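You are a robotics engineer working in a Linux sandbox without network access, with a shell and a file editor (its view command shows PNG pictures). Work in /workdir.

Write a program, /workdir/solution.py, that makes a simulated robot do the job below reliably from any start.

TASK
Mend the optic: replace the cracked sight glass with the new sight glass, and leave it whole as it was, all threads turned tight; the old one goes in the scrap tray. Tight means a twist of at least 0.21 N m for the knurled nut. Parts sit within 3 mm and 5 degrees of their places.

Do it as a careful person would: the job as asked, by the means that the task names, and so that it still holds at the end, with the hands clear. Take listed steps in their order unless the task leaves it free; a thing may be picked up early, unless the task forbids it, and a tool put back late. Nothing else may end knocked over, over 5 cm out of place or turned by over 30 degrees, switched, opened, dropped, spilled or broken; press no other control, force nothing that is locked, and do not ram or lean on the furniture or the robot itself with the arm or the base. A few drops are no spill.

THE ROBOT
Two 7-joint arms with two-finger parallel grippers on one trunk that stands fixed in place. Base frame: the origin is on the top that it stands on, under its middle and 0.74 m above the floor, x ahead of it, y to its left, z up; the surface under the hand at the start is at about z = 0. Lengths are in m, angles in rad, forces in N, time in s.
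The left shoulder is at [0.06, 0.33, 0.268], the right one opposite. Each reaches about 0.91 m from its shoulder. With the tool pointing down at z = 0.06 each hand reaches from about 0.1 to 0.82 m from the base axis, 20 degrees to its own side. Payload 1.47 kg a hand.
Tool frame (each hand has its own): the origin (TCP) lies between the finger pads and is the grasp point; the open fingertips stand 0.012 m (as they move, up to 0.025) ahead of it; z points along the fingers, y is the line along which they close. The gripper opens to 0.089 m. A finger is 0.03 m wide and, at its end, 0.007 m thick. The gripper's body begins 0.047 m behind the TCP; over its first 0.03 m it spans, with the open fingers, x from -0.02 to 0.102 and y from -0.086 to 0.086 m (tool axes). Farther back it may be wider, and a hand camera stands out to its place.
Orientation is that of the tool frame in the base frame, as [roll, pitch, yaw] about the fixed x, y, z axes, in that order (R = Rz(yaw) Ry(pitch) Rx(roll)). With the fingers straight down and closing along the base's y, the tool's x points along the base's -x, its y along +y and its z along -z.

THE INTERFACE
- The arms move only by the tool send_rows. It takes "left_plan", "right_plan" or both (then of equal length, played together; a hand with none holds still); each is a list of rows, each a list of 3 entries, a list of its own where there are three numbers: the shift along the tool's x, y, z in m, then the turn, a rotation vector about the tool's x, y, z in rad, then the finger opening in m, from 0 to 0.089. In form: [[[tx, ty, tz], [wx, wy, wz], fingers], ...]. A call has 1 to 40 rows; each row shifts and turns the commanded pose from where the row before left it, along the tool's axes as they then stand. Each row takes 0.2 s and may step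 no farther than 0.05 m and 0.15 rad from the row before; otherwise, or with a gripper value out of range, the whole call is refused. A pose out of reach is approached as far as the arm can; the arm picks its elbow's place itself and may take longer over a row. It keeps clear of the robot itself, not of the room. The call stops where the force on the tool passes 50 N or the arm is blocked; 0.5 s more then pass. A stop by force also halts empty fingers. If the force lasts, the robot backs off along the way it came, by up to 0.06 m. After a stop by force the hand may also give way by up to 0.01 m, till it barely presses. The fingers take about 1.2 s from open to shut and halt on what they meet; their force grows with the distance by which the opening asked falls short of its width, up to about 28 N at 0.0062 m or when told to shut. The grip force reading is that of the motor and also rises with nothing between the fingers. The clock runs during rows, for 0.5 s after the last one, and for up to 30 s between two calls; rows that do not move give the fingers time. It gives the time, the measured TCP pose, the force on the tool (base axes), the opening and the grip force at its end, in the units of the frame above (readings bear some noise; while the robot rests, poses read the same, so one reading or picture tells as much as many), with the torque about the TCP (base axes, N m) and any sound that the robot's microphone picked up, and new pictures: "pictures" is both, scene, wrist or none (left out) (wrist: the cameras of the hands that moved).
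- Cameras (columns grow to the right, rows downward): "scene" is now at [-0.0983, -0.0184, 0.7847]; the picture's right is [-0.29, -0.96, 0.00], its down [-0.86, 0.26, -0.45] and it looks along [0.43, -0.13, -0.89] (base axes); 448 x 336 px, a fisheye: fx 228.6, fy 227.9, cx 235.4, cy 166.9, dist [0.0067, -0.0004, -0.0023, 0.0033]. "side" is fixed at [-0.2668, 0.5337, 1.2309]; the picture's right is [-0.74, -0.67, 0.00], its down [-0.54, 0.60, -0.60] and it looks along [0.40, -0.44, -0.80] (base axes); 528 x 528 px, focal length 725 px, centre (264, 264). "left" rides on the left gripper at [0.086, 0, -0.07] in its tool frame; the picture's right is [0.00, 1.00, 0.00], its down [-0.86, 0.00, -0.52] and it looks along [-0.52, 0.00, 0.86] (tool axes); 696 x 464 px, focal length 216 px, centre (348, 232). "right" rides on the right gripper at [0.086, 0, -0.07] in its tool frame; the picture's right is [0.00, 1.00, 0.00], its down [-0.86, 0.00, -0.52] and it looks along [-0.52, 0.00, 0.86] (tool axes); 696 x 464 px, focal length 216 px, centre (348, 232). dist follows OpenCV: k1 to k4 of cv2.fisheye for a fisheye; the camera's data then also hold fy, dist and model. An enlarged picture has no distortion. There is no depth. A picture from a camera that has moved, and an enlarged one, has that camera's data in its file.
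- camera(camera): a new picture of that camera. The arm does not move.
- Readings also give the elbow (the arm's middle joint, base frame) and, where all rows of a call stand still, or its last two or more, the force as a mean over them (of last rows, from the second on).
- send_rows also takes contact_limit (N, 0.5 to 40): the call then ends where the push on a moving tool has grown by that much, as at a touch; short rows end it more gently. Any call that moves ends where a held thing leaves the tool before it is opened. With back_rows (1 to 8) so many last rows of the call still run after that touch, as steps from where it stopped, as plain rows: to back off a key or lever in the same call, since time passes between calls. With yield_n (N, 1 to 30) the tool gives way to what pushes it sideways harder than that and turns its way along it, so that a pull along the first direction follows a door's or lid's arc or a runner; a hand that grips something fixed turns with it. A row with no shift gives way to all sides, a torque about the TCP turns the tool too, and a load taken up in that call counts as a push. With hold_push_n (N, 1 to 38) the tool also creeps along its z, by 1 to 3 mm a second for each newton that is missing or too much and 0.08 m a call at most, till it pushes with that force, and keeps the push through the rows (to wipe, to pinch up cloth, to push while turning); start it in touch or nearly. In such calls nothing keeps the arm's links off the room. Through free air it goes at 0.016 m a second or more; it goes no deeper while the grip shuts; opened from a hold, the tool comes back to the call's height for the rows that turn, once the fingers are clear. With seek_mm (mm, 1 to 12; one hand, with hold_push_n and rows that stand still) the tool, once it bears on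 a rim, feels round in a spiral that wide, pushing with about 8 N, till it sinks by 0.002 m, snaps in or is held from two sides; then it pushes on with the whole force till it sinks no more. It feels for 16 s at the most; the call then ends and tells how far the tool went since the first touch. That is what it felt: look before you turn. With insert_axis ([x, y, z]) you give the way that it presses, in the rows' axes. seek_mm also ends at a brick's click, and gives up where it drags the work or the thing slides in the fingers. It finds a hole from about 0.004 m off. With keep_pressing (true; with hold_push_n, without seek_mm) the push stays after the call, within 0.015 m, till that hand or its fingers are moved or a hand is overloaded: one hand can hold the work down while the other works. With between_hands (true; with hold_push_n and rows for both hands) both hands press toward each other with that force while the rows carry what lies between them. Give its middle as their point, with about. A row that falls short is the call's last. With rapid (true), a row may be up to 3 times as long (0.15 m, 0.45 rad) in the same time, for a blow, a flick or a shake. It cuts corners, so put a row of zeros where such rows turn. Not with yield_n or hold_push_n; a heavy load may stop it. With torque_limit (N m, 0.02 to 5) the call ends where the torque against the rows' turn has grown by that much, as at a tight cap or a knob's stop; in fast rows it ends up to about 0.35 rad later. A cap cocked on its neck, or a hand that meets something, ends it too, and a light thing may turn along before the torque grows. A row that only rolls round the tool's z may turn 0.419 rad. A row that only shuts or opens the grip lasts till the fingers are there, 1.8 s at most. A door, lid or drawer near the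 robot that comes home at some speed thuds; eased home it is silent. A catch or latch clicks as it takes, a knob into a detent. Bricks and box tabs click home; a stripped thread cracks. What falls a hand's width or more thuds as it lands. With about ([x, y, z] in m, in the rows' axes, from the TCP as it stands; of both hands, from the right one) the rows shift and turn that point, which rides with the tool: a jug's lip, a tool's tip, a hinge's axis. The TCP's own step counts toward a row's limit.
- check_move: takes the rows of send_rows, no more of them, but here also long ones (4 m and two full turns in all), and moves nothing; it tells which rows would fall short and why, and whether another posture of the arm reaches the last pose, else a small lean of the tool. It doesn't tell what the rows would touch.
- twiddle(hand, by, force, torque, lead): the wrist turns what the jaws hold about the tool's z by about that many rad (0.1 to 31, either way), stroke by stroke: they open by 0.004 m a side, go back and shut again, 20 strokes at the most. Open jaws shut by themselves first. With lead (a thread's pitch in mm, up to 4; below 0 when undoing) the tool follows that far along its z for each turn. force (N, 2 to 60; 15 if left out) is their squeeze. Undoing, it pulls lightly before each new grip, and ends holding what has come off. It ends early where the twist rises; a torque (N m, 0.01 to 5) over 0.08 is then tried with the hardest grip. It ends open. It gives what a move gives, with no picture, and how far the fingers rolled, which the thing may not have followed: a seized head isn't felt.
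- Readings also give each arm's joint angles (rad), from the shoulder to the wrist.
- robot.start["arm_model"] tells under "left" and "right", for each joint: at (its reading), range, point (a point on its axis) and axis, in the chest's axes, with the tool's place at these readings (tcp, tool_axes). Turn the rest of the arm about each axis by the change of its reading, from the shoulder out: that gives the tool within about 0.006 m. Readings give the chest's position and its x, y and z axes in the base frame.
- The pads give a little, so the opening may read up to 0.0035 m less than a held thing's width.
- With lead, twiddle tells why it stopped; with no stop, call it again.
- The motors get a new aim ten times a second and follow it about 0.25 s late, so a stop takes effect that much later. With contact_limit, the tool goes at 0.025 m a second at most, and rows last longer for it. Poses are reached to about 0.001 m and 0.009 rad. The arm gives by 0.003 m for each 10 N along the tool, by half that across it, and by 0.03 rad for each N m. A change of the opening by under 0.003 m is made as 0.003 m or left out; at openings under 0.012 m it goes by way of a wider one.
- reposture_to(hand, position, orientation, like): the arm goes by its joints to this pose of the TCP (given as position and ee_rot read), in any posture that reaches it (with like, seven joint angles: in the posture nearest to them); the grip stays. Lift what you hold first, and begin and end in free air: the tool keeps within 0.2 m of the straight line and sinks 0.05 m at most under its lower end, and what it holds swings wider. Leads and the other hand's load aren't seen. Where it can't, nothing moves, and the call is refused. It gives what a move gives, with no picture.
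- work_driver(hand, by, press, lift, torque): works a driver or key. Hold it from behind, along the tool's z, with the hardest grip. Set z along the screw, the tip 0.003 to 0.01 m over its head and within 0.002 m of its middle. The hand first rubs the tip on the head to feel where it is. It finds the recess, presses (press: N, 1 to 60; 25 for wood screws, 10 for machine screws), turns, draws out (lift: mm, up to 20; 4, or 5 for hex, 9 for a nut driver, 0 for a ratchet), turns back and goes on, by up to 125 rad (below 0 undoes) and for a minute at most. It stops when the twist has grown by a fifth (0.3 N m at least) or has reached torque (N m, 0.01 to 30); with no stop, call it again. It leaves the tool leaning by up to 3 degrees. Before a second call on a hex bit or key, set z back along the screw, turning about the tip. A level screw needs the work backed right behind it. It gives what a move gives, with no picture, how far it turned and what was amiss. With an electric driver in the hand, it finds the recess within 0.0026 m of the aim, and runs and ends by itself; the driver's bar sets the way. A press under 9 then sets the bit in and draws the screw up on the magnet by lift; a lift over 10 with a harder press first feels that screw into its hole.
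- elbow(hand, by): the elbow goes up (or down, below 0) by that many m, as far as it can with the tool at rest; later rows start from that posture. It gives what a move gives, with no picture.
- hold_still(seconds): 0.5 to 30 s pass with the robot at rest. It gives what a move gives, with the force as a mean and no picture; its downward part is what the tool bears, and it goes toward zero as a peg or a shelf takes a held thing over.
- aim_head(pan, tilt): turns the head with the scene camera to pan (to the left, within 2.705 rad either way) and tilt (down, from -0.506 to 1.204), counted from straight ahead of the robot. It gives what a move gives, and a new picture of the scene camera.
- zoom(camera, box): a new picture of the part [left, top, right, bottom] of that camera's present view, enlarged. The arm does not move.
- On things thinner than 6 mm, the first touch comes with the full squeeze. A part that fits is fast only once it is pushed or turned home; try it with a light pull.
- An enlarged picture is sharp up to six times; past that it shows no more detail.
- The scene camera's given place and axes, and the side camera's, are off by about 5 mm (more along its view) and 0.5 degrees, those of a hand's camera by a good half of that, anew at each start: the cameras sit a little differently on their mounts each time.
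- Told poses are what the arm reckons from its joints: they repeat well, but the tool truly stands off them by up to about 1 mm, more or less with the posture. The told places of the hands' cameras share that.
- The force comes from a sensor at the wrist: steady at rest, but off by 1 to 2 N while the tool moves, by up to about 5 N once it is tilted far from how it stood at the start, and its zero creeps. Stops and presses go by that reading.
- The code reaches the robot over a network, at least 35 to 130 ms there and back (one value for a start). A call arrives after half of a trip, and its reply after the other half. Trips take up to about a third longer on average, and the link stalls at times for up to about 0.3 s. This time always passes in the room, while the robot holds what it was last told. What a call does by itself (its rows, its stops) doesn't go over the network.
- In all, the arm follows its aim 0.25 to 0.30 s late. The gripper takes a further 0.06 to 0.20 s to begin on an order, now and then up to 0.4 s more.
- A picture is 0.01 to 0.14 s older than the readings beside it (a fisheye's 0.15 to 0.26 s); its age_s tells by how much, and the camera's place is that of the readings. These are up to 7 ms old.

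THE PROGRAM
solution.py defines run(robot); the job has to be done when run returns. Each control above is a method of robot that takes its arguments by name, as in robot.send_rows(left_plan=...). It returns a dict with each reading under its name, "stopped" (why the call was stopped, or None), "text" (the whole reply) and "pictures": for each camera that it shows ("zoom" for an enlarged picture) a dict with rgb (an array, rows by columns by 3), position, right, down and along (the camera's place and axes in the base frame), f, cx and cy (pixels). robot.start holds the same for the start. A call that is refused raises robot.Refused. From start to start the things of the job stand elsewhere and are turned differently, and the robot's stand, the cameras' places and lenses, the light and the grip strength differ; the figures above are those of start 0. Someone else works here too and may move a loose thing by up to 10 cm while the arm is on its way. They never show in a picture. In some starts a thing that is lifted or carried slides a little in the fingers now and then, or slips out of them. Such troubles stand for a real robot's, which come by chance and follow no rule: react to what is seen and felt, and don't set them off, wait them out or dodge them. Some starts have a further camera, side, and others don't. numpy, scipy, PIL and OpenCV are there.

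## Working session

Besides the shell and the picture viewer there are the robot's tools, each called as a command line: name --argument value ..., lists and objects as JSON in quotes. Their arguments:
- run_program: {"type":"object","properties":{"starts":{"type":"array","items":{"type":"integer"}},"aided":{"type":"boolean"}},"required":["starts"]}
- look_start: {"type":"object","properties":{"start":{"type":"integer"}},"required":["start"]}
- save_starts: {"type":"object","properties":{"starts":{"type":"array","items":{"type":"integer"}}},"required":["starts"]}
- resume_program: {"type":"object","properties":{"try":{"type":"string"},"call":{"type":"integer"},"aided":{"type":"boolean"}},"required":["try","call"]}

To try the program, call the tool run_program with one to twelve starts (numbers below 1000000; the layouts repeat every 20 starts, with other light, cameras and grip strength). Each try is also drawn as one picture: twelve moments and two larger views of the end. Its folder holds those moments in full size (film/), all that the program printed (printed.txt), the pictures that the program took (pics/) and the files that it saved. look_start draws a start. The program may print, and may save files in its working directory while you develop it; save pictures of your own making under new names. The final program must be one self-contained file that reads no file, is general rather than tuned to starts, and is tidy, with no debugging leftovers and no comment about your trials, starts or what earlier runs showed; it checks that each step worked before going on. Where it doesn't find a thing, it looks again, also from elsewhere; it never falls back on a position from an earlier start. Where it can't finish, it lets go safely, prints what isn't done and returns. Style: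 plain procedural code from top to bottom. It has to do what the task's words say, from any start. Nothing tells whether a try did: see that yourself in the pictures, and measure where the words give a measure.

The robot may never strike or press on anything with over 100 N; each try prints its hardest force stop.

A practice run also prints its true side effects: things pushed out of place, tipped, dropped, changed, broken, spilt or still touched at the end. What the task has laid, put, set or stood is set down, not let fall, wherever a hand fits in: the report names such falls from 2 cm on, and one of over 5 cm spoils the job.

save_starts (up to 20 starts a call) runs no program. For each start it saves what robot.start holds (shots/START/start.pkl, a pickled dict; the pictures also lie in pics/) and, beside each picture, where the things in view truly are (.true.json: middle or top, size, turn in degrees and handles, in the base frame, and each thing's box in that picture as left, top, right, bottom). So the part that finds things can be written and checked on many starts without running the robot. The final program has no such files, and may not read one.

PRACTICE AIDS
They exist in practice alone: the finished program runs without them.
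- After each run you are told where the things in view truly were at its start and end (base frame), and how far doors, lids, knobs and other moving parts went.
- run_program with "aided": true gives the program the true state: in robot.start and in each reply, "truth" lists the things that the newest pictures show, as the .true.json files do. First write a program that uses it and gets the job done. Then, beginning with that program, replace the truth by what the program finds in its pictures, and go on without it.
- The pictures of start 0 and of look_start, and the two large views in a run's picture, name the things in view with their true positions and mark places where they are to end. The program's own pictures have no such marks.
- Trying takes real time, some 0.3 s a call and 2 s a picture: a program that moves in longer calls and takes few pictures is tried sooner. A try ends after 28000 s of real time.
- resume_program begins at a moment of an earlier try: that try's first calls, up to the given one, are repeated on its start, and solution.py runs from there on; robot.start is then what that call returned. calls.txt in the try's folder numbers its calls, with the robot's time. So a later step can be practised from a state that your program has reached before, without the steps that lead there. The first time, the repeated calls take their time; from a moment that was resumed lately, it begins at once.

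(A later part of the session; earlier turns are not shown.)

```bash
cd /workdir && cat prog.py
```

```text
"""Replaces the optic's cracked sight glass, with the left arm and its hand camera.

Poses are 4 x 4 matrices in the base frame. A part's origin is the middle of its underside.
"""
from types import SimpleNamespace

import cv2
import numpy as np
from scipy.optimize import least_squares
from scipy.spatial import ConvexHull
from scipy.spatial.transform import Rotation


class Mishap(Exception):
    """A step did not work out."""


S = SimpleNamespace()  # the robot and all that is known so far; filled in by run()


# ---------------------------------------------------------------- geometry

def rot(vector):
    return Rotation.from_rotvec(vector).as_matrix()


def rotvec(axes):
    return Rotation.from_matrix(axes).as_rotvec()


def pose(position=(0, 0, 0), axes=np.eye(3)):
    return np.vstack([np.column_stack([axes, position]), [0, 0, 0, 1]])


def upright(position, yaw=0.0):
    return pose(position, rot([0, 0, yaw]))


def hand_down(position, yaw=0.0):
    """The tool with its fingers down; at yaw 0 the camera is on the robot's side."""
    return pose(position, rot([0, 0, yaw]) @ FLIP)


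def at_height(frame, z):
    return pose([*frame[:2, 3], z], frame[:3, :3])


def raised(frame, by):
    return at_height(frame, frame[2, 3] + by)


def apply(frame, points):
    return points @ frame[:3, :3].T + frame[:3, 3]


def heading(axes):
    """The turn about the vertical, counted within the span that the wrist allows."""
    _, _, z, w = Rotation.from_matrix(axes).as_quat()
    return (2 * np.arctan2(z, w) + 1.3) % (2 * np.pi) - 1.3


def lean_of(tool):
    """How far the tool leans about the line along which its fingers close."""
    return np.arcsin(tool[2, 0])


def between(start, goal, step, turn):
    """Tool poses from start to goal, at most step m and turn rad apart."""
    yaws = [heading(frame[:3, :3] @ FLIP) for frame in (start, goal)]
    leans = [rotvec(frame[:3, :3] @ FLIP @ rot([0, 0, -yaw])) for frame, yaw in zip((start, goal), yaws)]
    shift = goal[:3, 3] - start[:3, 3]
    angle = abs(yaws[1] - yaws[0]) + np.linalg.norm(leans[1] - leans[0])
    count = int(max(np.linalg.norm(shift) / step, angle / turn)) + 1
    return [pose(start[:3, 3] + t * shift,
                 rot((1 - t) * leans[0] + t * leans[1]) @ rot([0, 0, (1 - t) * yaws[0] + t * yaws[1]]) @ FLIP)
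            for t in np.linspace(0, 1, count + 1)]


def ring(radius, z, count=48):
    angles = np.arange(count) * 2 * np.pi / count
    return np.stack([radius * np.cos(angles), radius * np.sin(angles), np.full(count, z)], 1)


def drum(radius, low, high, count=12):
    return np.vstack([ring(radius, low, count), ring(radius, high, count)])


def box(xs, ys, zs):
    return np.array([[x, y, z] for x in xs for y in ys for z in zs], float)


def block(*spans):
    """Points that fill a box."""
    return box(*(np.linspace(low, high, int((high - low) / 0.015) + 2) for low, high in spans))


# ---------------------------------------------------------------- the things and the hand

# width: across the fingers; squeeze: by how much they are told to shut beyond it; grip: the TCP's height over
# the underside; seat: the underside's height on the optic; entry: its height just before it engages;
# marks: outlines, as (points, colour, kind, contrast); proof: the share of them that a picture has to show.
GLASS = SimpleNamespace(
    width=0.0414, height=0.038, squeeze=0.012, grip=0.036, seat=0.076, entry=0.092, proof=0.36,
    marks=[(ring(0.0207, 0.0341), "blue", "line", 0.012),
           (ring(0.0207, 0.0036), "blue", "line", 0.012),
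           (ring(0.0206, 0.038), "light", "any", 0.008),
           (ring(0.0172, 0.038), "light", "any", 0.008)])
NUT = SimpleNamespace(
    width=0.030, height=0.040, squeeze=0.012, grip=0.027, seat=0.141, entry=0.156, proof=0.55,
    marks=[(np.vstack([ring(0.00945, 0.040), drum(0.0114, 0.0137, 0.0232, 48)]), "tan", "edge", 0.05),
           (ring(0.00615, 0.040), "light", "any", 0.03),
           (ring(0.0095, 0.040), "light", "any", 0.02)])
HEAD = SimpleNamespace(
    width=0.042, height=0.018, squeeze=0.012, grip=0.0265, seat=0.123, entry=0.156, proof=0.45,
    marks=[(box((-0.0208, 0.0208), (-0.0208, 0.0208), (0.0003, 0.0178)), "dark", "edge", 0.04),
           (box([-0.021], (-0.0142, 0.0142), (0.0024, 0.0148)), "light", "edge", 0.06),
           (ring(0.0033, 0.018), "light", "any", 0.02)])
SEAL = SimpleNamespace(
    width=0.049, height=0.014, squeeze=0.004, grip=0.0255, seat=0.109, entry=0.152, proof=0.45,
    marks=[(drum(0.0245, 0.0002, 0.014, 48), "orange", "edge", 0.06),
           (ring(0.0245, 0.014), "light", "any", 0.02),
           (ring(0.0033, 0.014), "dark", "edge", 0.03)])
PARTS = {"nut": NUT, "head": HEAD, "seal": SEAL, "old glass": GLASS, "new glass": GLASS}
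ROD_TOP = 0.152
THREAD_LENGTH = 0.006
PITCH = 0.001
STROKE = (-0.7, 2.9)  # the span of the hand's yaw on the nut; a wider one swings the elbow too far
TRAY_FLOOR = 0.004

SOLIDS = {  # convex pieces that the hand keeps clear of
    "optic": [box((-0.06, 0.06), (-0.062, 0.062), (0, 0.01)), box((-0.01, 0.01), (-0.048, 0.048), (0, 0.04)),
              box((0, 0.058), (-0.018, 0.018), (0, 0.072)), drum(0.026, 0, 0.09), drum(0.004, 0, ROD_TOP)],
    "leaflet": [np.vstack([box((0, 0.2), (-0.212, 0.212), [0]), box([0.135], (-0.212, 0.212), [0.267])])],
    "tray": [box((-0.067, 0.067), (-0.057, 0.057), (0, 0.031))],
    "robot": [drum(0.08, 0, 0.25) + (0.06, 0.33, 0), drum(0.08, 0, 0.25) + (0.06, -0.33, 0),
              box((-0.1, 0.04), (-0.06, 0.06), (0, 0.1))],
    "head": [box((-0.021, 0.021), (-0.021, 0.021), (0, 0.018))],
    **{name: [drum(part.width * 0.52, 0, part.height)] for name, part in PARTS.items() if name != "head"},
}

FLIP = np.diag([-1.0, 1.0, -1.0])
SHOULDER = np.array([0.06, 0.33])
HAND = np.vstack([block((-0.035, 0.035), (-0.055, 0.055), (-0.15, -0.047)), drum(0.06, -0.24, -0.17),
                  block((-0.057, -0.035), (-0.04, 0.04), (-0.118, -0.08)),
                  block((0.035, 0.113), (-0.018, 0.018), (-0.1, -0.065))])
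YAWS = np.arange(-2, 12) * np.pi / 8
LEANS = (0, 0.3, -0.3, 0.55, -0.55)
LOOKOUTS = [(0.27, 0.10), (0.29, -0.15), (0.30, 0.28), (0.38, 0.05), (0.24, -0.02)]
LOOKOUT_HEIGHT = 0.40
CELL = 0.001
TABLE = np.stack(np.meshgrid(np.arange(0.02, 0.62, CELL), np.arange(-0.5, 0.6, CELL), indexing="ij"), -1)


def hand_points(width):
    """The gripper and what it holds, in the tool frame."""
    side = np.vstack([block((-0.016, 0.016), (width / 2, width / 2 + 0.015), (-0.025, 0.02)),
                      block((-0.016, 0.016), (width / 2, width / 2 + 0.046), (-0.085, -0.022))])
    held = [apply(S.grip, SOLIDS[S.held][0])] if S.held else []
    return np.vstack([HAND, side, side * (1, -1, 1), *held])


def solids(skip=()):
    return [apply(frame, solid) for name, frame in S.where.items()
            if name not in skip and name != S.held for solid in SOLIDS[name]]


def clearances(tools, width, skip=()):
    """The gap between the hand and the things round it, for each of these tool poses."""
    hulls = [ConvexHull(solid).equations for solid in solids(skip)]
    points = hand_points(width)
    return np.array([min((apply(tool, points) @ hull[:, :3].T + hull[:, 3]).max(1).min() for hull in hulls)
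                     for tool in tools])


# ---------------------------------------------------------------- pictures

def camera_of(pic):
    return pose(pic["position"], np.array([pic["right"], pic["down"], pic["along"]]).T)


def project(pic, points, lens=None):
    """Pixels of base-frame points; lens is the shift and turn by which the camera sits off its told pose."""
    lens = S.lens if lens is None else lens
    camera = camera_of(pic) @ pose(lens[:3], rot(lens[3:]))
    rays = (points - camera[:3, 3]) @ camera[:3, :3]
    return rays[..., :2] / np.maximum(rays[..., 2:], 1e-3) * pic["f"] + (pic["cx"] - 0.5, pic["cy"] - 0.5)


def channel(pic, colour):
    """How light, dark, tan, orange, red or blue each pixel is, against the grey of the table."""
    if colour not in pic:
        r, g, b = cv2.split(cv2.GaussianBlur((pic["rgb"] / S.white).astype(np.float32), (0, 0), 1.0))
        total = r + g + b + 40
        rg, gb, light = (r - g) / total, (g - b) / total, np.log(total) / 6
        pic.update(light=light, dark=-light, tan=gb + np.minimum(rg, 0.3 - 1.5 * rg) / 2,
                   orange=np.minimum(rg, 4 * gb), red=rg - 2 * np.abs(gb), blue=(b - (r + g) / 2) / total)
    return pic[colour]


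def note_camera(pic):
    """Averages where the camera rides on the tool, and takes the tool's pose from it, as that is steadier."""
    S.mounts.append(np.linalg.inv(tool_of(S.reading)) @ camera_of(pic))
    mean = np.mean(S.mounts, 0)
    S.mount = pose(mean[:3, 3], rot(rotvec(mean[:3, :3])))
    S.tool = camera_of(pic) @ np.linalg.inv(S.mount)
    return pic


def zoom(*corners):
    return note_camera(S.robot.zoom(camera="left", box=[float(v) for v in corners])["pictures"]["zoom"])


def overview():
    return note_camera(S.robot.camera(camera="left")["pictures"]["left"])


def close_up(point, radius):
    """An enlarged picture of what lies within radius of a point."""
    full = S.robot.start["pictures"]["left"]
    size = np.array(full["rgb"].shape[1::-1])
    ray = apply(np.linalg.inv(S.tool @ S.mount), point)
    depth = max(ray[2], 0.05)
    half = np.clip(full["f"] * radius / depth, size[1] / 12, size[1] / 2) * size / size[1]
    middle = np.clip(ray[:2] / depth * full["f"] + (full["cx"], full["cy"]), half, size - half)
    return zoom(*(middle - half), *(middle + half))


def tiles():
    """Enlarged pictures of the table ahead of the fingers."""
    return [zoom(left, top, left + 232, top + 155) for top in (0, 115) for left in (136, 328)]


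# ---------------------------------------------------------------- rough search, on maps of the table

def on_plane(pic, image, z):
    """An image laid out over TABLE, as if all it shows lay at height z."""
    pixels = project(pic, np.dstack([TABLE, np.full(TABLE.shape[:2], z)])).astype(np.float32)
    return cv2.remap(image.astype(np.float32), pixels, None, cv2.INTER_LINEAR)


def open_view(pic, skip):
    """The pixels that neither the fingers nor known things cover."""
    mask = np.ones(pic["rgb"].shape[:2], np.uint8)
    mask[max(0, int(pic["cy"] + 0.16 * pic["f"])):] = 0
    for solid in solids(skip):
        pixels = np.clip(project(pic, solid), -20000, 20000).astype(np.int32)
        cv2.fillConvexPoly(mask, cv2.convexHull(pixels), 0)
    return cv2.erode(mask, np.ones((5, 5)))


def patches(pic, mask, colour, level, z, size):
    """For each place, how much of the colour there is round it, within about that size."""
    image = channel(pic, colour)
    if colour == "dark":
        image = image - np.median(image)
    return cv2.GaussianBlur(on_plane(pic, np.clip(image / level, 0, 1) * mask, z), (0, 0), 0.35 * size / CELL)


def circles(pic, mask, colour, level, z, radii):
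    """For each place, how well the edges round it run along circles of these radii."""
    gx, gy = np.gradient(cv2.GaussianBlur(on_plane(pic, channel(pic, colour), z), (0, 0), 0.7))
    weight = (cv2.erode(on_plane(pic, mask, z), np.ones((5, 5))) > 0.99) / (gx * gx + gy * gy + level ** 2)
    x, y = np.mgrid[-25:26, -25:26] * CELL + 1e-9
    band = sum(np.exp(-0.5 * ((np.hypot(x, y) - radius) / CELL) ** 2) for radius in radii)
    band /= band.sum() * (x * x + y * y)
    return (cv2.filter2D((gx * gx - gy * gy) * weight, -1, band * (x * x - y * y))
            + cv2.filter2D(2 * gx * gy * weight, -1, band * 2 * x * y))


def likeness(pic, name, z):
    """For each place, how much it looks as if the part stood there with its underside at z."""
    mask = open_view(pic, [name] + (["tray"] if z == TRAY_FLOOR else []))
    if name == "nut":
        return patches(pic, mask, "tan", 0.1, z + 0.032, 0.022)
    if name == "head":
        return patches(pic, mask, "dark", 0.15, z + 0.012, 0.046)
    if name == "seal":
        return patches(pic, mask, "orange", 0.15, z + 0.010, 0.05)
    return (circles(pic, mask, "light", 0.003, z + 0.038, (0.017, 0.0205))
            + sum(circles(pic, mask, "blue", 0.004, z + height, [0.0205]) for height in (0.004, 0.034)))


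def peaks(chart, least, count=3):
    """The best places of a chart, best first."""
    places = []
    while len(places) < count and chart.max() > least:
        places.append(TABLE[np.unravel_index(chart.argmax(), chart.shape)])
        chart = chart * (np.linalg.norm(TABLE - places[-1], axis=2) > 0.025)
    return places


def spot_leaflet(pic):
    """The leaflet's front edge is the longest step from the table up to something lighter."""
    light = on_plane(pic, channel(pic, "light"), 0)
    seen = on_plane(pic, open_view(pic, S.where), 0) > 0.99
    step = np.clip(np.roll(light, -5, 0) - np.roll(light, 5, 0), 0, 0.03) / 0.03 * np.roll(seen, 5, 0)
    best = (0.5, None)
    for yaw in np.radians(np.arange(-30, 30.1, 1.0)):
        line = np.zeros((421, 421), np.float32)
        end = 210 * np.array([np.cos(yaw), -np.sin(yaw)])
        cv2.line(line, *(tuple(int(v) for v in np.rint(210 + sign * end)) for sign in (-1, 1)), 1.0, 5)
        chart = cv2.filter2D(step.astype(np.float32), -1, line / line.sum(), borderType=cv2.BORDER_CONSTANT)
        if chart.max() > best[0]:
            best = (chart.max(), upright([*peaks(chart, 0, 1)[0], 0], yaw))
    return best[1]


def spot_tray(pic):
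    """The tray is the red patch of its size."""
    red = on_plane(pic, channel(pic, "red") * open_view(pic, ["tray", *PARTS]), 0.02) > 0.07
    for outline in cv2.findContours(red.astype(np.uint8), cv2.RETR_EXTERNAL, cv2.CHAIN_APPROX_SIMPLE)[0]:
        (column, row), (first, second), angle = cv2.minAreaRect(outline)
        if 0.095 < min(first, second) * CELL and 0.12 < max(first, second) * CELL < 0.175:
            yaw = np.radians(90 - angle if first > second else -angle)
            return upright([*TABLE[int(row), int(column)], 0], yaw)
    return None


# ---------------------------------------------------------------- exact poses, from outlines

def trace(pixels, count=72):
    """Even samples along the hull of some pixels: as weights of those pixels, with outward normals."""
    hull = cv2.convexHull(pixels.astype(np.float32), returnPoints=False)[:, 0]
    after = np.roll(hull, -1)
    sides = pixels[after] - pixels[hull]
    lengths = np.linalg.norm(sides, axis=1) + 1e-9
    ends = np.cumsum(lengths)
    at = (np.arange(count) + 0.5) / count * ends[-1]
    side = np.searchsorted(ends, at)
    rest = (ends[side] - at) / lengths[side]
    mix = np.zeros((count, len(pixels)))
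    mix[np.arange(count), hull[side]] = rest
    mix[np.arange(count), after[side]] += 1 - rest
    return mix, sides[side, ::-1] * (1, -1) / lengths[side, None]


def strength(pic, mark, pixels, normals):
    """How strongly a mark's edge or line shows at these pixels; 1 is plain to see."""
    _, colour, kind, contrast = mark

    def sample(offset):
< truncated lines 343-555 >
...eight(S.home[name], PARTS[name].seat + 0.004), ANY_HEIGHT)
    if frame is None:
        search(name)
    else:
        S.where[name] = frame


def spot_optic(pic):
    """The optic is the cork over a blue plate."""
    mask = open_view(pic, [])
    chart = patches(pic, mask, "blue", 0.1, 0.008, 0.1) * patches(pic, mask, "tan", 0.1, 0.168, 0.025)
    for place in peaks(chart, 0.15):
        guess = upright([*place, NUT.seat])
        frame, support, _ = fit([close_up(middle_of("nut", guess), 0.045)], "nut", guess, ANY_HEIGHT, 0.02)
        if support.min() > 0.4:
            return upright([*place, 0])
    return None


def survey():
    """Finds the leaflet, the tray and, roughly, the optic."""
    for lookout in LOOKOUTS:
        move(at_height(S.tool, LOOKOUT_HEIGHT), hand_down([*lookout, LOOKOUT_HEIGHT]))
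        raise_elbow()
        pic = overview()
        if S.white is None:
            S.white = np.median(pic["rgb"][40:240, 100:-100].reshape(-1, 3), 0) / 128
        for name, spot in (("leaflet", spot_leaflet), ("tray", spot_tray), ("optic", spot_optic)):
            frame = spot(pic) if name not in S.where else None
            if frame is not None:
                S.where[name] = frame
        if {"leaflet", "tray", "optic"} <= set(S.where):
            return
    raise Mishap("the optic, the tray or the leaflet is nowhere to be seen")


def calibrate():
    """Looks at the cork from several sides; that gives the optic's axis and how the camera truly sits."""
    nut = at_height(S.where["optic"], NUT.seat)
    pics = []
    for offset, height, yaw in (((0.03, 0.04), 0.28, 0), ((-0.02, -0.04), 0.28, 0), ((0, 0), 0.28, 1.5),
                                ((0, 0), 0.28, 3), ((0, 0), 0.175, 3), ((0, 0), 0.175, 1.5), ((0, 0), 0.175, 0)):
        move(hand_down([*(nut[:2, 3] + offset), height], yaw))
        raise_elbow()
        pics.append(close_up(middle_of("nut", nut), 0.04))
    for slack in (0.018, 0.012, 0.006):
        nut, support, S.lens = fit(pics, "nut", nut, ON_TABLE, slack, lens_spread=(0.004,) * 3 + (0.006,) * 3)
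    if support.mean() < 0.6:
        raise Mishap("the views of the cork do not agree")
    S.where["optic"] = at_height(nut, 0)
    for name in ("nut", "head", "seal", "old glass"):
        S.where[name] = S.home[name] = at_height(nut, PARTS[name].seat)


# ---------------------------------------------------------------- taking and placing parts

def wide_open(name):
    return PARTS[name].width + 0.02


def on_optic(name):
    offset = S.where[name][:3, 3] - S.where["optic"][:3, 3]
    return np.linalg.norm(offset[:2]) < 0.01 and offset[2] > 0.05


def grasp(name, yaw, lean):
    """The tool round a standing part; with a lean it is raised, so that the fingertips get no lower."""
    frame = S.where[name]
    if name == "head":
        yaw += (heading(frame[:3, :3]) - yaw + np.pi / 4) % (np.pi / 2) - np.pi / 4
    height = PARTS[name].grip + 0.025 * (np.cos(lean) - 1) + 0.015 * abs(np.sin(lean))
    return hand_down(frame[:3, 3] + (0, 0, height), yaw) @ pose(axes=rot([0, lean, 0]))


def best_grasp(name):
    tools = [grasp(name, yaw, lean) for lean in ([0] if on_optic(name) else LEANS)
             for yaw in (YAWS[::4] + 0.3 if name == "head" else YAWS)]
    return best_of(tools, wide_open(name), PARTS if on_optic(name) else [name])


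def centred_on(name):
    """The grasp nearest to how the tool stands now."""
    return grasp(name, heading(S.tool[:3, :3] @ FLIP), min(LEANS, key=lambda lean: abs(lean - lean_of(S.tool))))


def look_again(name):
    frame = sight(name, S.where[name], ANY_HEIGHT if on_optic(name) else ON_TABLE)
    if frame is None:
        raise Mishap(f"the {name} is not where it was")
    S.where[name] = frame


def reach_for(name):
    """Brings the open fingers round a part, once two looks from above agree on where it stands."""
    set_fingers(wide_open(name))
    tool = best_grasp(name)
    hover = max(tool[2, 3] + 0.05, ROD_TOP + 0.035 if on_optic(name) else 0)
    travel(at_height(tool, hover))
    look_again(name)
    move(at_height(centred_on(name), hover))
    before = S.where[name]
    look_again(name)
    if np.linalg.norm((S.where[name] - before)[:2, 3]) > 0.004:
        raise Mishap(f"the {name} is being moved")
    if feel(tool[2, 3] - S.tool[2, 3], 5):
        raise Mishap(f"the fingers met something on their way round the {name}")
    look_again(name)
    move(centred_on(name))


def close_on(name):
    part = PARTS[name]
    set_fingers(part.width - part.squeeze)
    if abs(S.reading["left_gripper_width"] - part.width) > 0.004:
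        raise Mishap(f"the fingers did not close on the {name}")


def hold(name):
    S.held, S.grip = name, np.linalg.inv(S.tool) @ S.where[name]


def lift_off():
    """Draws the held part straight up, off the rod or the table."""
    height = ROD_TOP + 0.015 if on_optic(S.held) else S.where[S.held][2, 3] + 0.015
    if feel(height - (S.tool @ S.grip)[2, 3], 15):
        raise Mishap(f"the {S.held} does not come free")


def pick(name):
    reach_for(name)
    if name not in S.handled and on_optic(name):
        S.home[name] = S.where[name]
    S.handled.add(name)
    if name == "nut" and on_optic(name):
        unscrew_nut()
    else:
        close_on(name)
    hold(name)
    lift_off()


def look_in_hand():
    """Measures how the held part sits between the fingers."""
    name = S.held
    pic = close_up(middle_of(name, S.tool @ S.grip), 0.04)
    squash = min(1, (S.reading["left_gripper_width"] + 0.0003) / SEAL.width) if name == "seal" else 1
    hand = S.tool @ np.diag([1, squash, 1, 1])
    spread = (0.004, 0.001, 0.004, 0, 0.1, 0.01 if name == "head" else 0)
    frame, support, _ = fit([pic], name, hand @ S.grip, spread, 0.008, S.tool[:3, :3])
    if support.mean() > PARTS[name].proof:
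        S.grip = np.linalg.inv(hand) @ frame


def tool_for(goal):
    """The tool pose that puts the held part at a goal."""
    return goal @ np.linalg.inv(S.grip)


def bring(goal):
    """Moves the held part to a goal close by, and corrects by sight."""
    move(tool_for(goal))
    for _ in range(5):
        look_in_hand()
        error = np.linalg.inv(S.tool) @ tool_for(goal)
        shift, turn = error[:3, 3], rotvec(error[:3, :3])
        if np.linalg.norm(shift[:2]) < 0.0005 and abs(shift[2]) < 0.0015 and np.linalg.norm(turn) < 0.015:
            break
        share = 1 if np.linalg.norm(shift) > 0.002 else 0.6
        move(S.tool @ pose(share * shift, rot(share * turn)))


def best_goal(places, skip):
    """The held part upright at one of these places, turned so that the hand has room."""
    turn = heading((S.tool @ S.grip)[:3, :3]) - heading(S.tool[:3, :3] @ FLIP)
    tools = [tool_for(upright(place, yaw + turn)) for place in places for yaw in YAWS]
    return best_of(tools, wide_open(S.held), skip) @ S.grip


def let_go():
    name, S.held = S.held, None
    S.where[name] = S.tool @ S.grip
    set_fingers(wide_open(name))
    return name


def set_down(goal):
    """Stands the held part on the table or in the tray, by touch."""
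    travel(tool_for(raised(goal, 0.04)))
    look_in_hand()
    move(tool_for(raised(goal, 0.035)))
    if feel(-0.03, 4) or not feel(-0.01, 3, 0.0015):
        raise Mishap(f"the {S.held} did not come to stand where it should")
    name = let_go()
    S.where[name] = at_height(S.where[name], goal[2, 3])
    move(raised(S.tool, 0.05))


def free_spot(name):
    """A place near the optic where a part can wait, with room for the hand and away from the arm's own foot."""
    hulls = [ConvexHull(solid[:, :2]).equations for solid in solids([name])]
    spots = box(np.arange(0.08, 0.45, 0.01), np.arange(-0.3, 0.34, 0.01), [0])
    gaps = np.min([(spots[:, :2] @ hull[:, :2].T + hull[:, 2]).max(1) for hull in hulls], 0)
    reach = np.linalg.norm(spots[:, :2] - SHOULDER, axis=1)
    cost = (np.linalg.norm(spots - S.where["optic"][:3, 3], axis=1)
            + 6 * np.maximum(0.06 - gaps, 0) + 3 * np.maximum(0.28 - reach, 0))
    usable = (gaps > 0.04) & (reach > 0.21) & (apply(np.linalg.inv(S.where["leaflet"]), spots)[:, 0] < 0.06)
    for spot in spots[usable][np.argsort(cost[usable])]:
        tool = hand_down(spot + (0, 0, PARTS[name].grip))
        if clearances([tool], wide_open(name), [name])[0] > 0.015 and reachable(tool):
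            return spot
    raise Mishap(f"there is no room for the {name} on the table")


def put_aside():
    set_down(best_goal([free_spot(S.held)], []))


def tray_goal():
    places = apply(S.where["tray"], box((0, -0.02, 0.02), (0, -0.01, 0.01), [TRAY_FLOOR]))
    return best_goal(places, ["tray"])


def look_at_tray():
    tray = spot_tray(overview())
    if tray is None:
        del S.where["tray"]
        survey()
    else:
        S.where["tray"] = tray


def put_in_tray():
    travel(at_height(tool_for(tray_goal()), 0.2))
    look_at_tray()
    set_down(tray_goal())
    travel(at_height(S.tool, 0.2))
    look_at_tray()
    look_again("old glass")
    if np.any(np.abs(apply(np.linalg.inv(S.where["tray"]), S.where["old glass"][:3, 3])[:2]) > (0.05, 0.04)):
        raise Mishap("the old glass is not in the tray")


def lower_onto_optic(short=0.0):
    """Threads the held part over the rod and lowers it till it rests that far short of its seat."""
    name = S.held
    goal = raised(S.home[name], short)
    depth = goal[2, 3]
    if name != "head":
        goal = best_goal([goal[:3, 3]], PARTS.keys() | {"optic"})
    travel(tool_for(at_height(goal, ROD_TOP + 0.015)))
    look_in_hand()
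    bring(at_height(goal, PARTS[name].entry))
    for _ in range(3):
        feel(depth - 0.003 - (S.tool @ S.grip)[2, 3], 5, 0.002)
        if (S.tool @ S.grip)[2, 3] < depth + 0.002:
            return
        play(still(2), hold_push_n=5, seek_mm=3)
        if (S.tool @ S.grip)[2, 3] < depth + 0.002:
            return
    raise Mishap(f"the {name} does not go down to its seat")


def check_seat(name):
    """Compares a part on the optic with how it sat at first."""
    look_again(name)
    change = np.linalg.inv(S.home[name]) @ S.where[name]
    turn = abs(rotvec(change[:3, :3])[2]) if name == "head" else 0
    if abs(change[2, 3]) > 0.0018 or np.linalg.norm(change[:2, 3]) > 0.003 or turn > 0.05:
        raise Mishap(f"the {name} does not sit as it should")
    move(at_height(S.tool, ROD_TOP + 0.06))


def put_back():
    lower_onto_optic()
    check_seat(let_go())


# ---------------------------------------------------------------- the nut

def roll(angle, pace, lead=PITCH, **limits):
    """Turns the tool about its own axis, following the thread; above 0 tightens."""
    count = int(abs(angle) / pace) + 1
    return play([[[0, 0, angle / count * lead / (2 * np.pi)], [0, 0, angle / count], S.opening]] * count, **limits)


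def roll_room(way):
    """How far the wrist can still turn, tightening (1) or undoing (-1)."""
    joint, yaw = S.reading["left_joint angles"][6], heading(S.tool[:3, :3] @ FLIP)
    low, high = S.robot.start["arm_model"]["left"]["range"][6]
    return max(0.0, min(joint - low - 0.15, yaw - STROKE[0]) if way > 0 else min(high - joint - 0.15, STROKE[1] - yaw))


def new_grip(way):
    """Lets go of the nut, winds the wrist back and grips it again."""
    set_fingers(0.042)
    roll(-way * roll_room(-way), 0.41, lead=0)
    play(still())
    look_again("nut")
    move(centred_on("nut"))
    S.idle = S.reading
    close_on("nut")


def turn_nut(angle, pace, **limits):
    """Turns the gripped nut and tells whether the twist stopped it."""
    start = S.tool
    stopped = roll(angle, pace, **limits)
    turned = heading(S.tool[:3, :3] @ FLIP) - heading(start[:3, :3] @ FLIP)
    S.where["nut"] = raised(S.where["nut"], turned * PITCH / (2 * np.pi))
    return stopped


def nut_follows():
    """Pulls lightly at the gripped nut and tells whether it comes; if not, the hand goes back."""
    pull = rows_along([S.tool, raised(S.tool, 0.003)])
    play(pull + still(2))
    if S.reading["left_contact_force"][2] > S.idle["left_contact_force"][2] - 2.5:
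        S.where["nut"] = raised(S.where["nut"], 0.003)
        return True
    play(rows_along([S.tool, raised(S.tool, -0.003)]) + still())
    return False


def unscrew_nut():
    for _ in range(20):
        new_grip(-1)
        turn_nut(-roll_room(-1), 0.41)
        if nut_follows():
            return
    raise Mishap("the nut does not come off")


def tighten_nut(twist):
    """Turns the seated nut on in small steps and tells whether it took that twist."""
    twists = [0]
    for _ in range(min(30, int(roll_room(1) / 0.035))):
        turn_nut(0.035, 0.05)
        twists.append(S.reading["left_ft_torque"][2] - S.idle["left_ft_torque"][2])
        if np.mean(twists[-2:]) >= twist:
            return True
    return False


def screw_on_nut():
    """Sets the nut on its thread, runs it down stroke by stroke and tightens it."""
    lower_onto_optic(THREAD_LENGTH)
    look_again(let_go())
    if S.where["nut"][2, 3] < S.home["nut"][2, 3] + THREAD_LENGTH / 2:
        raise Mishap("the nut has missed its thread")
    twists = [0.32, 0.3, 0.27, 0.25]  # N m; tight is 0.21, and a weak grip may slip before the first of these
    for _ in range(24):
        new_grip(1)
        if turn_nut(roll_room(1), 0.2, torque_limit=0.1):
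            if tighten_nut(twists.pop(0) if len(twists) > 1 else twists[0]):
                set_fingers(wide_open("nut"))
                return check_seat("nut")
    raise Mishap("the nut does not come tight")


# ---------------------------------------------------------------- the job

def withdraw(name):
    """Lifts the hand clear of everything, with what it holds."""
    if not S.held:
        set_fingers(wide_open(name))
    feel(max(0.0, 0.21 - S.tool[2, 3]), 15)


def transfer(name, place):
    """Picks a part up and hands it to place(); after a mishap it finds the part again and starts anew."""
    for attempt in range(5):
        try:
            if attempt:
                withdraw(name)
                if not S.held:
                    find(name)
            if not S.held:
                pick(name)
            if abs(lean_of(tool_for(upright((0, 0, 0))))) > 0.2 and place != put_aside:
                put_aside()
                pick(name)
            return place()
        except Mishap as mishap:
            print(f"Setback: {mishap}.")
    raise Mishap(f"the {name} could not be moved")


def run(robot):
    S.robot, S.white, S.lens, S.mounts = robot, None, np.zeros(6), []
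    S.where, S.home, S.handled, S.held, S.grip, S.opening = {"robot": pose()}, {}, set(), None, None, 0.089
    take_reading(robot.start)
    take_up_stations()
    survey()
    calibrate()
    search("new glass")
    for name in ("nut", "head", "seal"):
        transfer(name, put_aside)
    transfer("old glass", put_in_tray)
    S.home["new glass"] = S.home["old glass"]
    for name in ("new glass", "seal", "head"):
        transfer(name, put_back)
    transfer("nut", screw_on_nut)
    move(raised(S.tool, 0.12))
```

```bash
cd /workdir && cat wrap.py && cat solution.py && cat lg.sh
```

```text
# dev wrapper: logs every call, compares with truth when aided, saves fits
import sys,os,time,pickle,traceback,json
sys.path.insert(0,'/workdir')
import importlib, numpy as np, cv2
import prog as P
importlib.reload(P)
np.set_printoptions(precision=1,suppress=True,linewidth=250,sign=' ')
NAMES={'nut':'knurled nut','head':'optic head','seal':'top seal','old glass':'cracked sight glass','new glass':'new sight glass','tray':'scrap tray','leaflet':'leaflet'}
class W: pass
w=W(); w.n=0; w.truth={}; w.fits=[]; w.t=0; w.depth=0; w.log=None; w.tn={}
def log(*a):
    print(*a,file=w.log); w.log.flush()
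def upd(r):
    t=r.get('truth')
    if isinstance(t,dict): t=t.get('things',t)
    for x in t or []:
        o=w.truth.get(x['name'])
        if o and 'centre' in x and x['name']!='cork' and NAMES.get(getattr(P.S,'held',None))!=x['name'] and np.linalg.norm(np.subtract(x['centre'],o['centre']))>0.004 :
            log('      TRUTH moved',x['name'],o['centre'],'->',x['centre'],'yaw',o['yaw'],x['yaw'],'tilt',x['tilt'])
        w.truth[x['name']]=x; w.tn[x['name']]=w.n
def swivel(r):
    d=np.subtract(r['left_position'][:2],(0.06,0.33)); e=np.subtract(r['left_elbow'][:2],(0.06,0.33))
    return 1000*(d[0]*e[1]-d[1]*e[0])/np.linalg.norm(d)
class R:
    def __init__(s,robot):
        s.robot=robot; s.start=robot.start; s.Refused=robot.Refused; upd(robot.start)
    def __getattr__(s,k):
        f=getattr(s.robot,k)
        def g(**kw):
            w.n+=1
            try: r=f(**kw)
            except s.Refused as e:
                log(f'  #{w.n} {k} REFUSED',e); raise
            w.t=r.get('time_s',w.t)
            if k in('send_rows','reposture_to','hold_still','elbow','twiddle'):
                R_=P.Rotation.from_euler('xyz',r['left_ee_rot']).as_matrix()
                yaw=P.heading(R_@P.FLIP)
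                extra=[l[:230] for l in r['text'].split('\n') if not l.startswith(('left_','right_','chest','head pan','time_s','stopped in')) and 'joints allow' not in l and l.strip()]
                o={a:b for a,b in kw.items() if 'plan' not in a and k in('send_rows','twiddle')}
                log(f"  #{w.n} t={w.t:.0f} {k[:4]}{len(kw.get('left_plan',[]))} {o or ''} p={np.array(r['left_position'])*1000} yaw={yaw:.2f} lean={np.degrees(R_[:2,2])} F={r['left_contact_force']} Tz={r['left_ft_torque'][2]} w={r['left_gripper_width']*1000:.1f} g={r['left_finger_force']} e={swivel(r):.0f}",('STOP '+r['stopped'][:200]) if r['stopped'] else '',extra or '')
                if k in('reposture_to',): log('     joints',r['left_joint angles'],r['right_joint angles'])
            elif k=='check_move':
                if 'every row is in reach' not in r['text']: log(f'  #{w.n} check:',r['text'][:160].replace('\n',' '))
            for p in (r.get('pictures') or {}).values(): p['n']=w.n
            upd(r)
            return r
        return g
def err(name,frame):
    x=w.truth.get(NAMES.get(name))
    if not x: return ''
    c=P.middle_of(name,frame) if name in P.PARTS else frame[:3,3]
    if name=='nut': c=P.apply(frame,np.array([0,0,0.019]))
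    return f"err={(c-x['centre'])*1000} (tilt {x['tilt']} yaw {x['yaw']}{'' if w.tn[x['name']]==w.n else ' stale'})"
def desc(frame):
    return f"at={frame[:3,3]*1000} yaw={np.degrees(P.heading(frame[:3,:3])):.1f} lean={np.degrees(frame[:2,2])}"
def slim(p): return {k:(cv2.imencode('.png',v)[1] if k=='rgb' else v) for k,v in p.items() if k in('rgb','position','right','down','along','f','cx','cy','n')}
def hook():
    fit=P.fit
    def fit2(pics,name,start,spread,*a,**k):
        out=fit(pics,name,start,spread,*a,**k)
        log(f"    fit#{pics[-1].get('n')} {name} {desc(out[0])} d={(out[0][:3,3]-start[:3,3])*1000} sup={np.round(out[1]*100).astype(int)} {err(name,out[0])}",('lens',out[2]*1000) if len(pics)>1 else '')
        w.fits.append(dict(n=[p.get('n') for p in pics],cams=[{k:v for k,v in p.items() if k in('position','right','down','along','f','cx','cy','n')} for p in pics],name=name,start=start,spread=spread,a=a,k=k,out=out,lens=P.S.lens.copy(),white=P.S.white,truth=w.truth.get(NAMES[name]),held=P.S.held,tool=P.S.tool.copy(),where=dict(P.S.where)))
        return out
    P.fit=fit2
    skip=set('rot rotvec pose upright hand_down at_height raised apply heading between ring drum box block glass hand_points solids clearances camera_of project channel zoom overview close_up tiles on_plane open_view averaged patches circles likeness trace find_edges fit take_reading rows_along play still set_fingers move feel route travel reachable middle_of convincing sight wide_open on_optic centred_on tool_for roll roll_room twist run stack_at look_again hold look_in_hand look_at_nut strength best_shift nearest_edges camera_of note_camera tool_of cross lean_of angle_between levelled seat_of grasp raise_elbow turn_nut'.split())
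    for k,f in list(vars(P).items()):
        if type(f).__name__=='function' and f.__module__=='prog' and k not in skip:
            def mk(k,f):
                def g(*a,**kw):
                    args=[x if isinstance(x,(str,int,float)) else getattr(x,'__name__','') for x in a]
                    if k!='peaks': log('>'*(w.depth+1),k,*args)
                    w.depth+=1
                    try: out=f(*a,**kw)
                    except P.Mishap as e:
                        if not getattr(e,'seen',0): log('!!! MISHAP in',k,e); e.seen=1
                        raise
                    finally: w.depth-=1
                    if k=='peaks':
                        if len(a)<3: log('    peaks',[(tuple(np.round(p,3).tolist()),round(float(a[0][np.unravel_index(np.linalg.norm(P.TABLE-p,axis=2).argmin(),a[0].shape)]),2)) for p in out],'max',a[0].max())
                    elif isinstance(out,np.ndarray): log('    =',k,desc(out) if out.shape==(4,4) else out*1000)
                    if k.startswith('spot_'):
                        x=w.truth.get(NAMES.get(k[5:])); log('    truth',x and (x['centre'],x['yaw']))
                    return out
                g.__name__=k
                return g
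            setattr(P,k,mk(k,f))
def start(robot,body=None):
    w.log=open('log.txt','w'); hook(); t0=time.process_time()
    r=R(robot)
    try:
        (body or P.run)(r)
        if not body and os.path.exists('/workdir/UNDO'): undo_test()
    except Exception as e:
        log(traceback.format_exc()); print('EXC',repr(e)[:200])
    log('END',w.n,w.t,'cpu',time.process_time()-t0)
    pickle.dump(w.fits,open('fits.pkl','wb'))
    pickle.dump({k:v for k,v in vars(P.S).items() if k not in('robot','reading','idle')},open('state.pkl','wb'))
    print('calls',w.n,'t',w.t)
def restore(robot,run):
    S=P.S
    vars(S).update(pickle.load(open(f'/workdir/runs/{run}/state.pkl','rb')))
    S.robot=robot; P.take_reading(robot.start)
    d=pickle.load(open('/workdir/shots/0/start.pkl','rb'))
    robot.start=dict(robot.start,arm_model=d['arm_model'],pictures=robot.camera(camera='left')['pictures'])
    return S

def undo_test():
    S=P.S; log('UNDO TEST'); P.raise_elbow()
    P.move(P.at_height(P.hand_down(S.where['nut'][:3,3],0.3),0.22)); P.look_again('nut'); P.move(P.centred_on('nut')); P.look_again('nut'); P.move(P.centred_on('nut'))
    z=S.reading['left_ft_torque'][2]; P.close_on('nut'); out=[]
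    for i in range(10):
        P.play([[[0,0,0],[0,0,-0.025],S.opening]]); out.append(round(z-S.reading['left_ft_torque'][2],2))
    P.set_fingers(0.06); P.move(P.raised(S.tool,0.1)); log('UNDO',out); print('undo max',max(out))
import sys; sys.path.insert(0,'/workdir')
import wrap
def run(robot): wrap.start(robot)
#!/bin/bash
# lg.sh run from to : compact log between call numbers
awk -v a=$2 -v b=$3 '{ if (match($0,/#[0-9]+/)) n=substr($0,RSTART+1,RLENGTH-1)+0; if (n>=a && n<=b) print }' runs/$1/log.txt | sed -E 's/ +/ /g; s/\[ /[/g; s/ \]/]/g; s/contact_limit/cl/; s/torque_limit/tl/; s/\(tilt 0 yaw [-0-9.]+\)//; s/lean=\[-?0\.[0-9]? -?0\.[0-9]?\] //; s/ g=0\.[0-9]//' | cut -c1-${4:-190}
```

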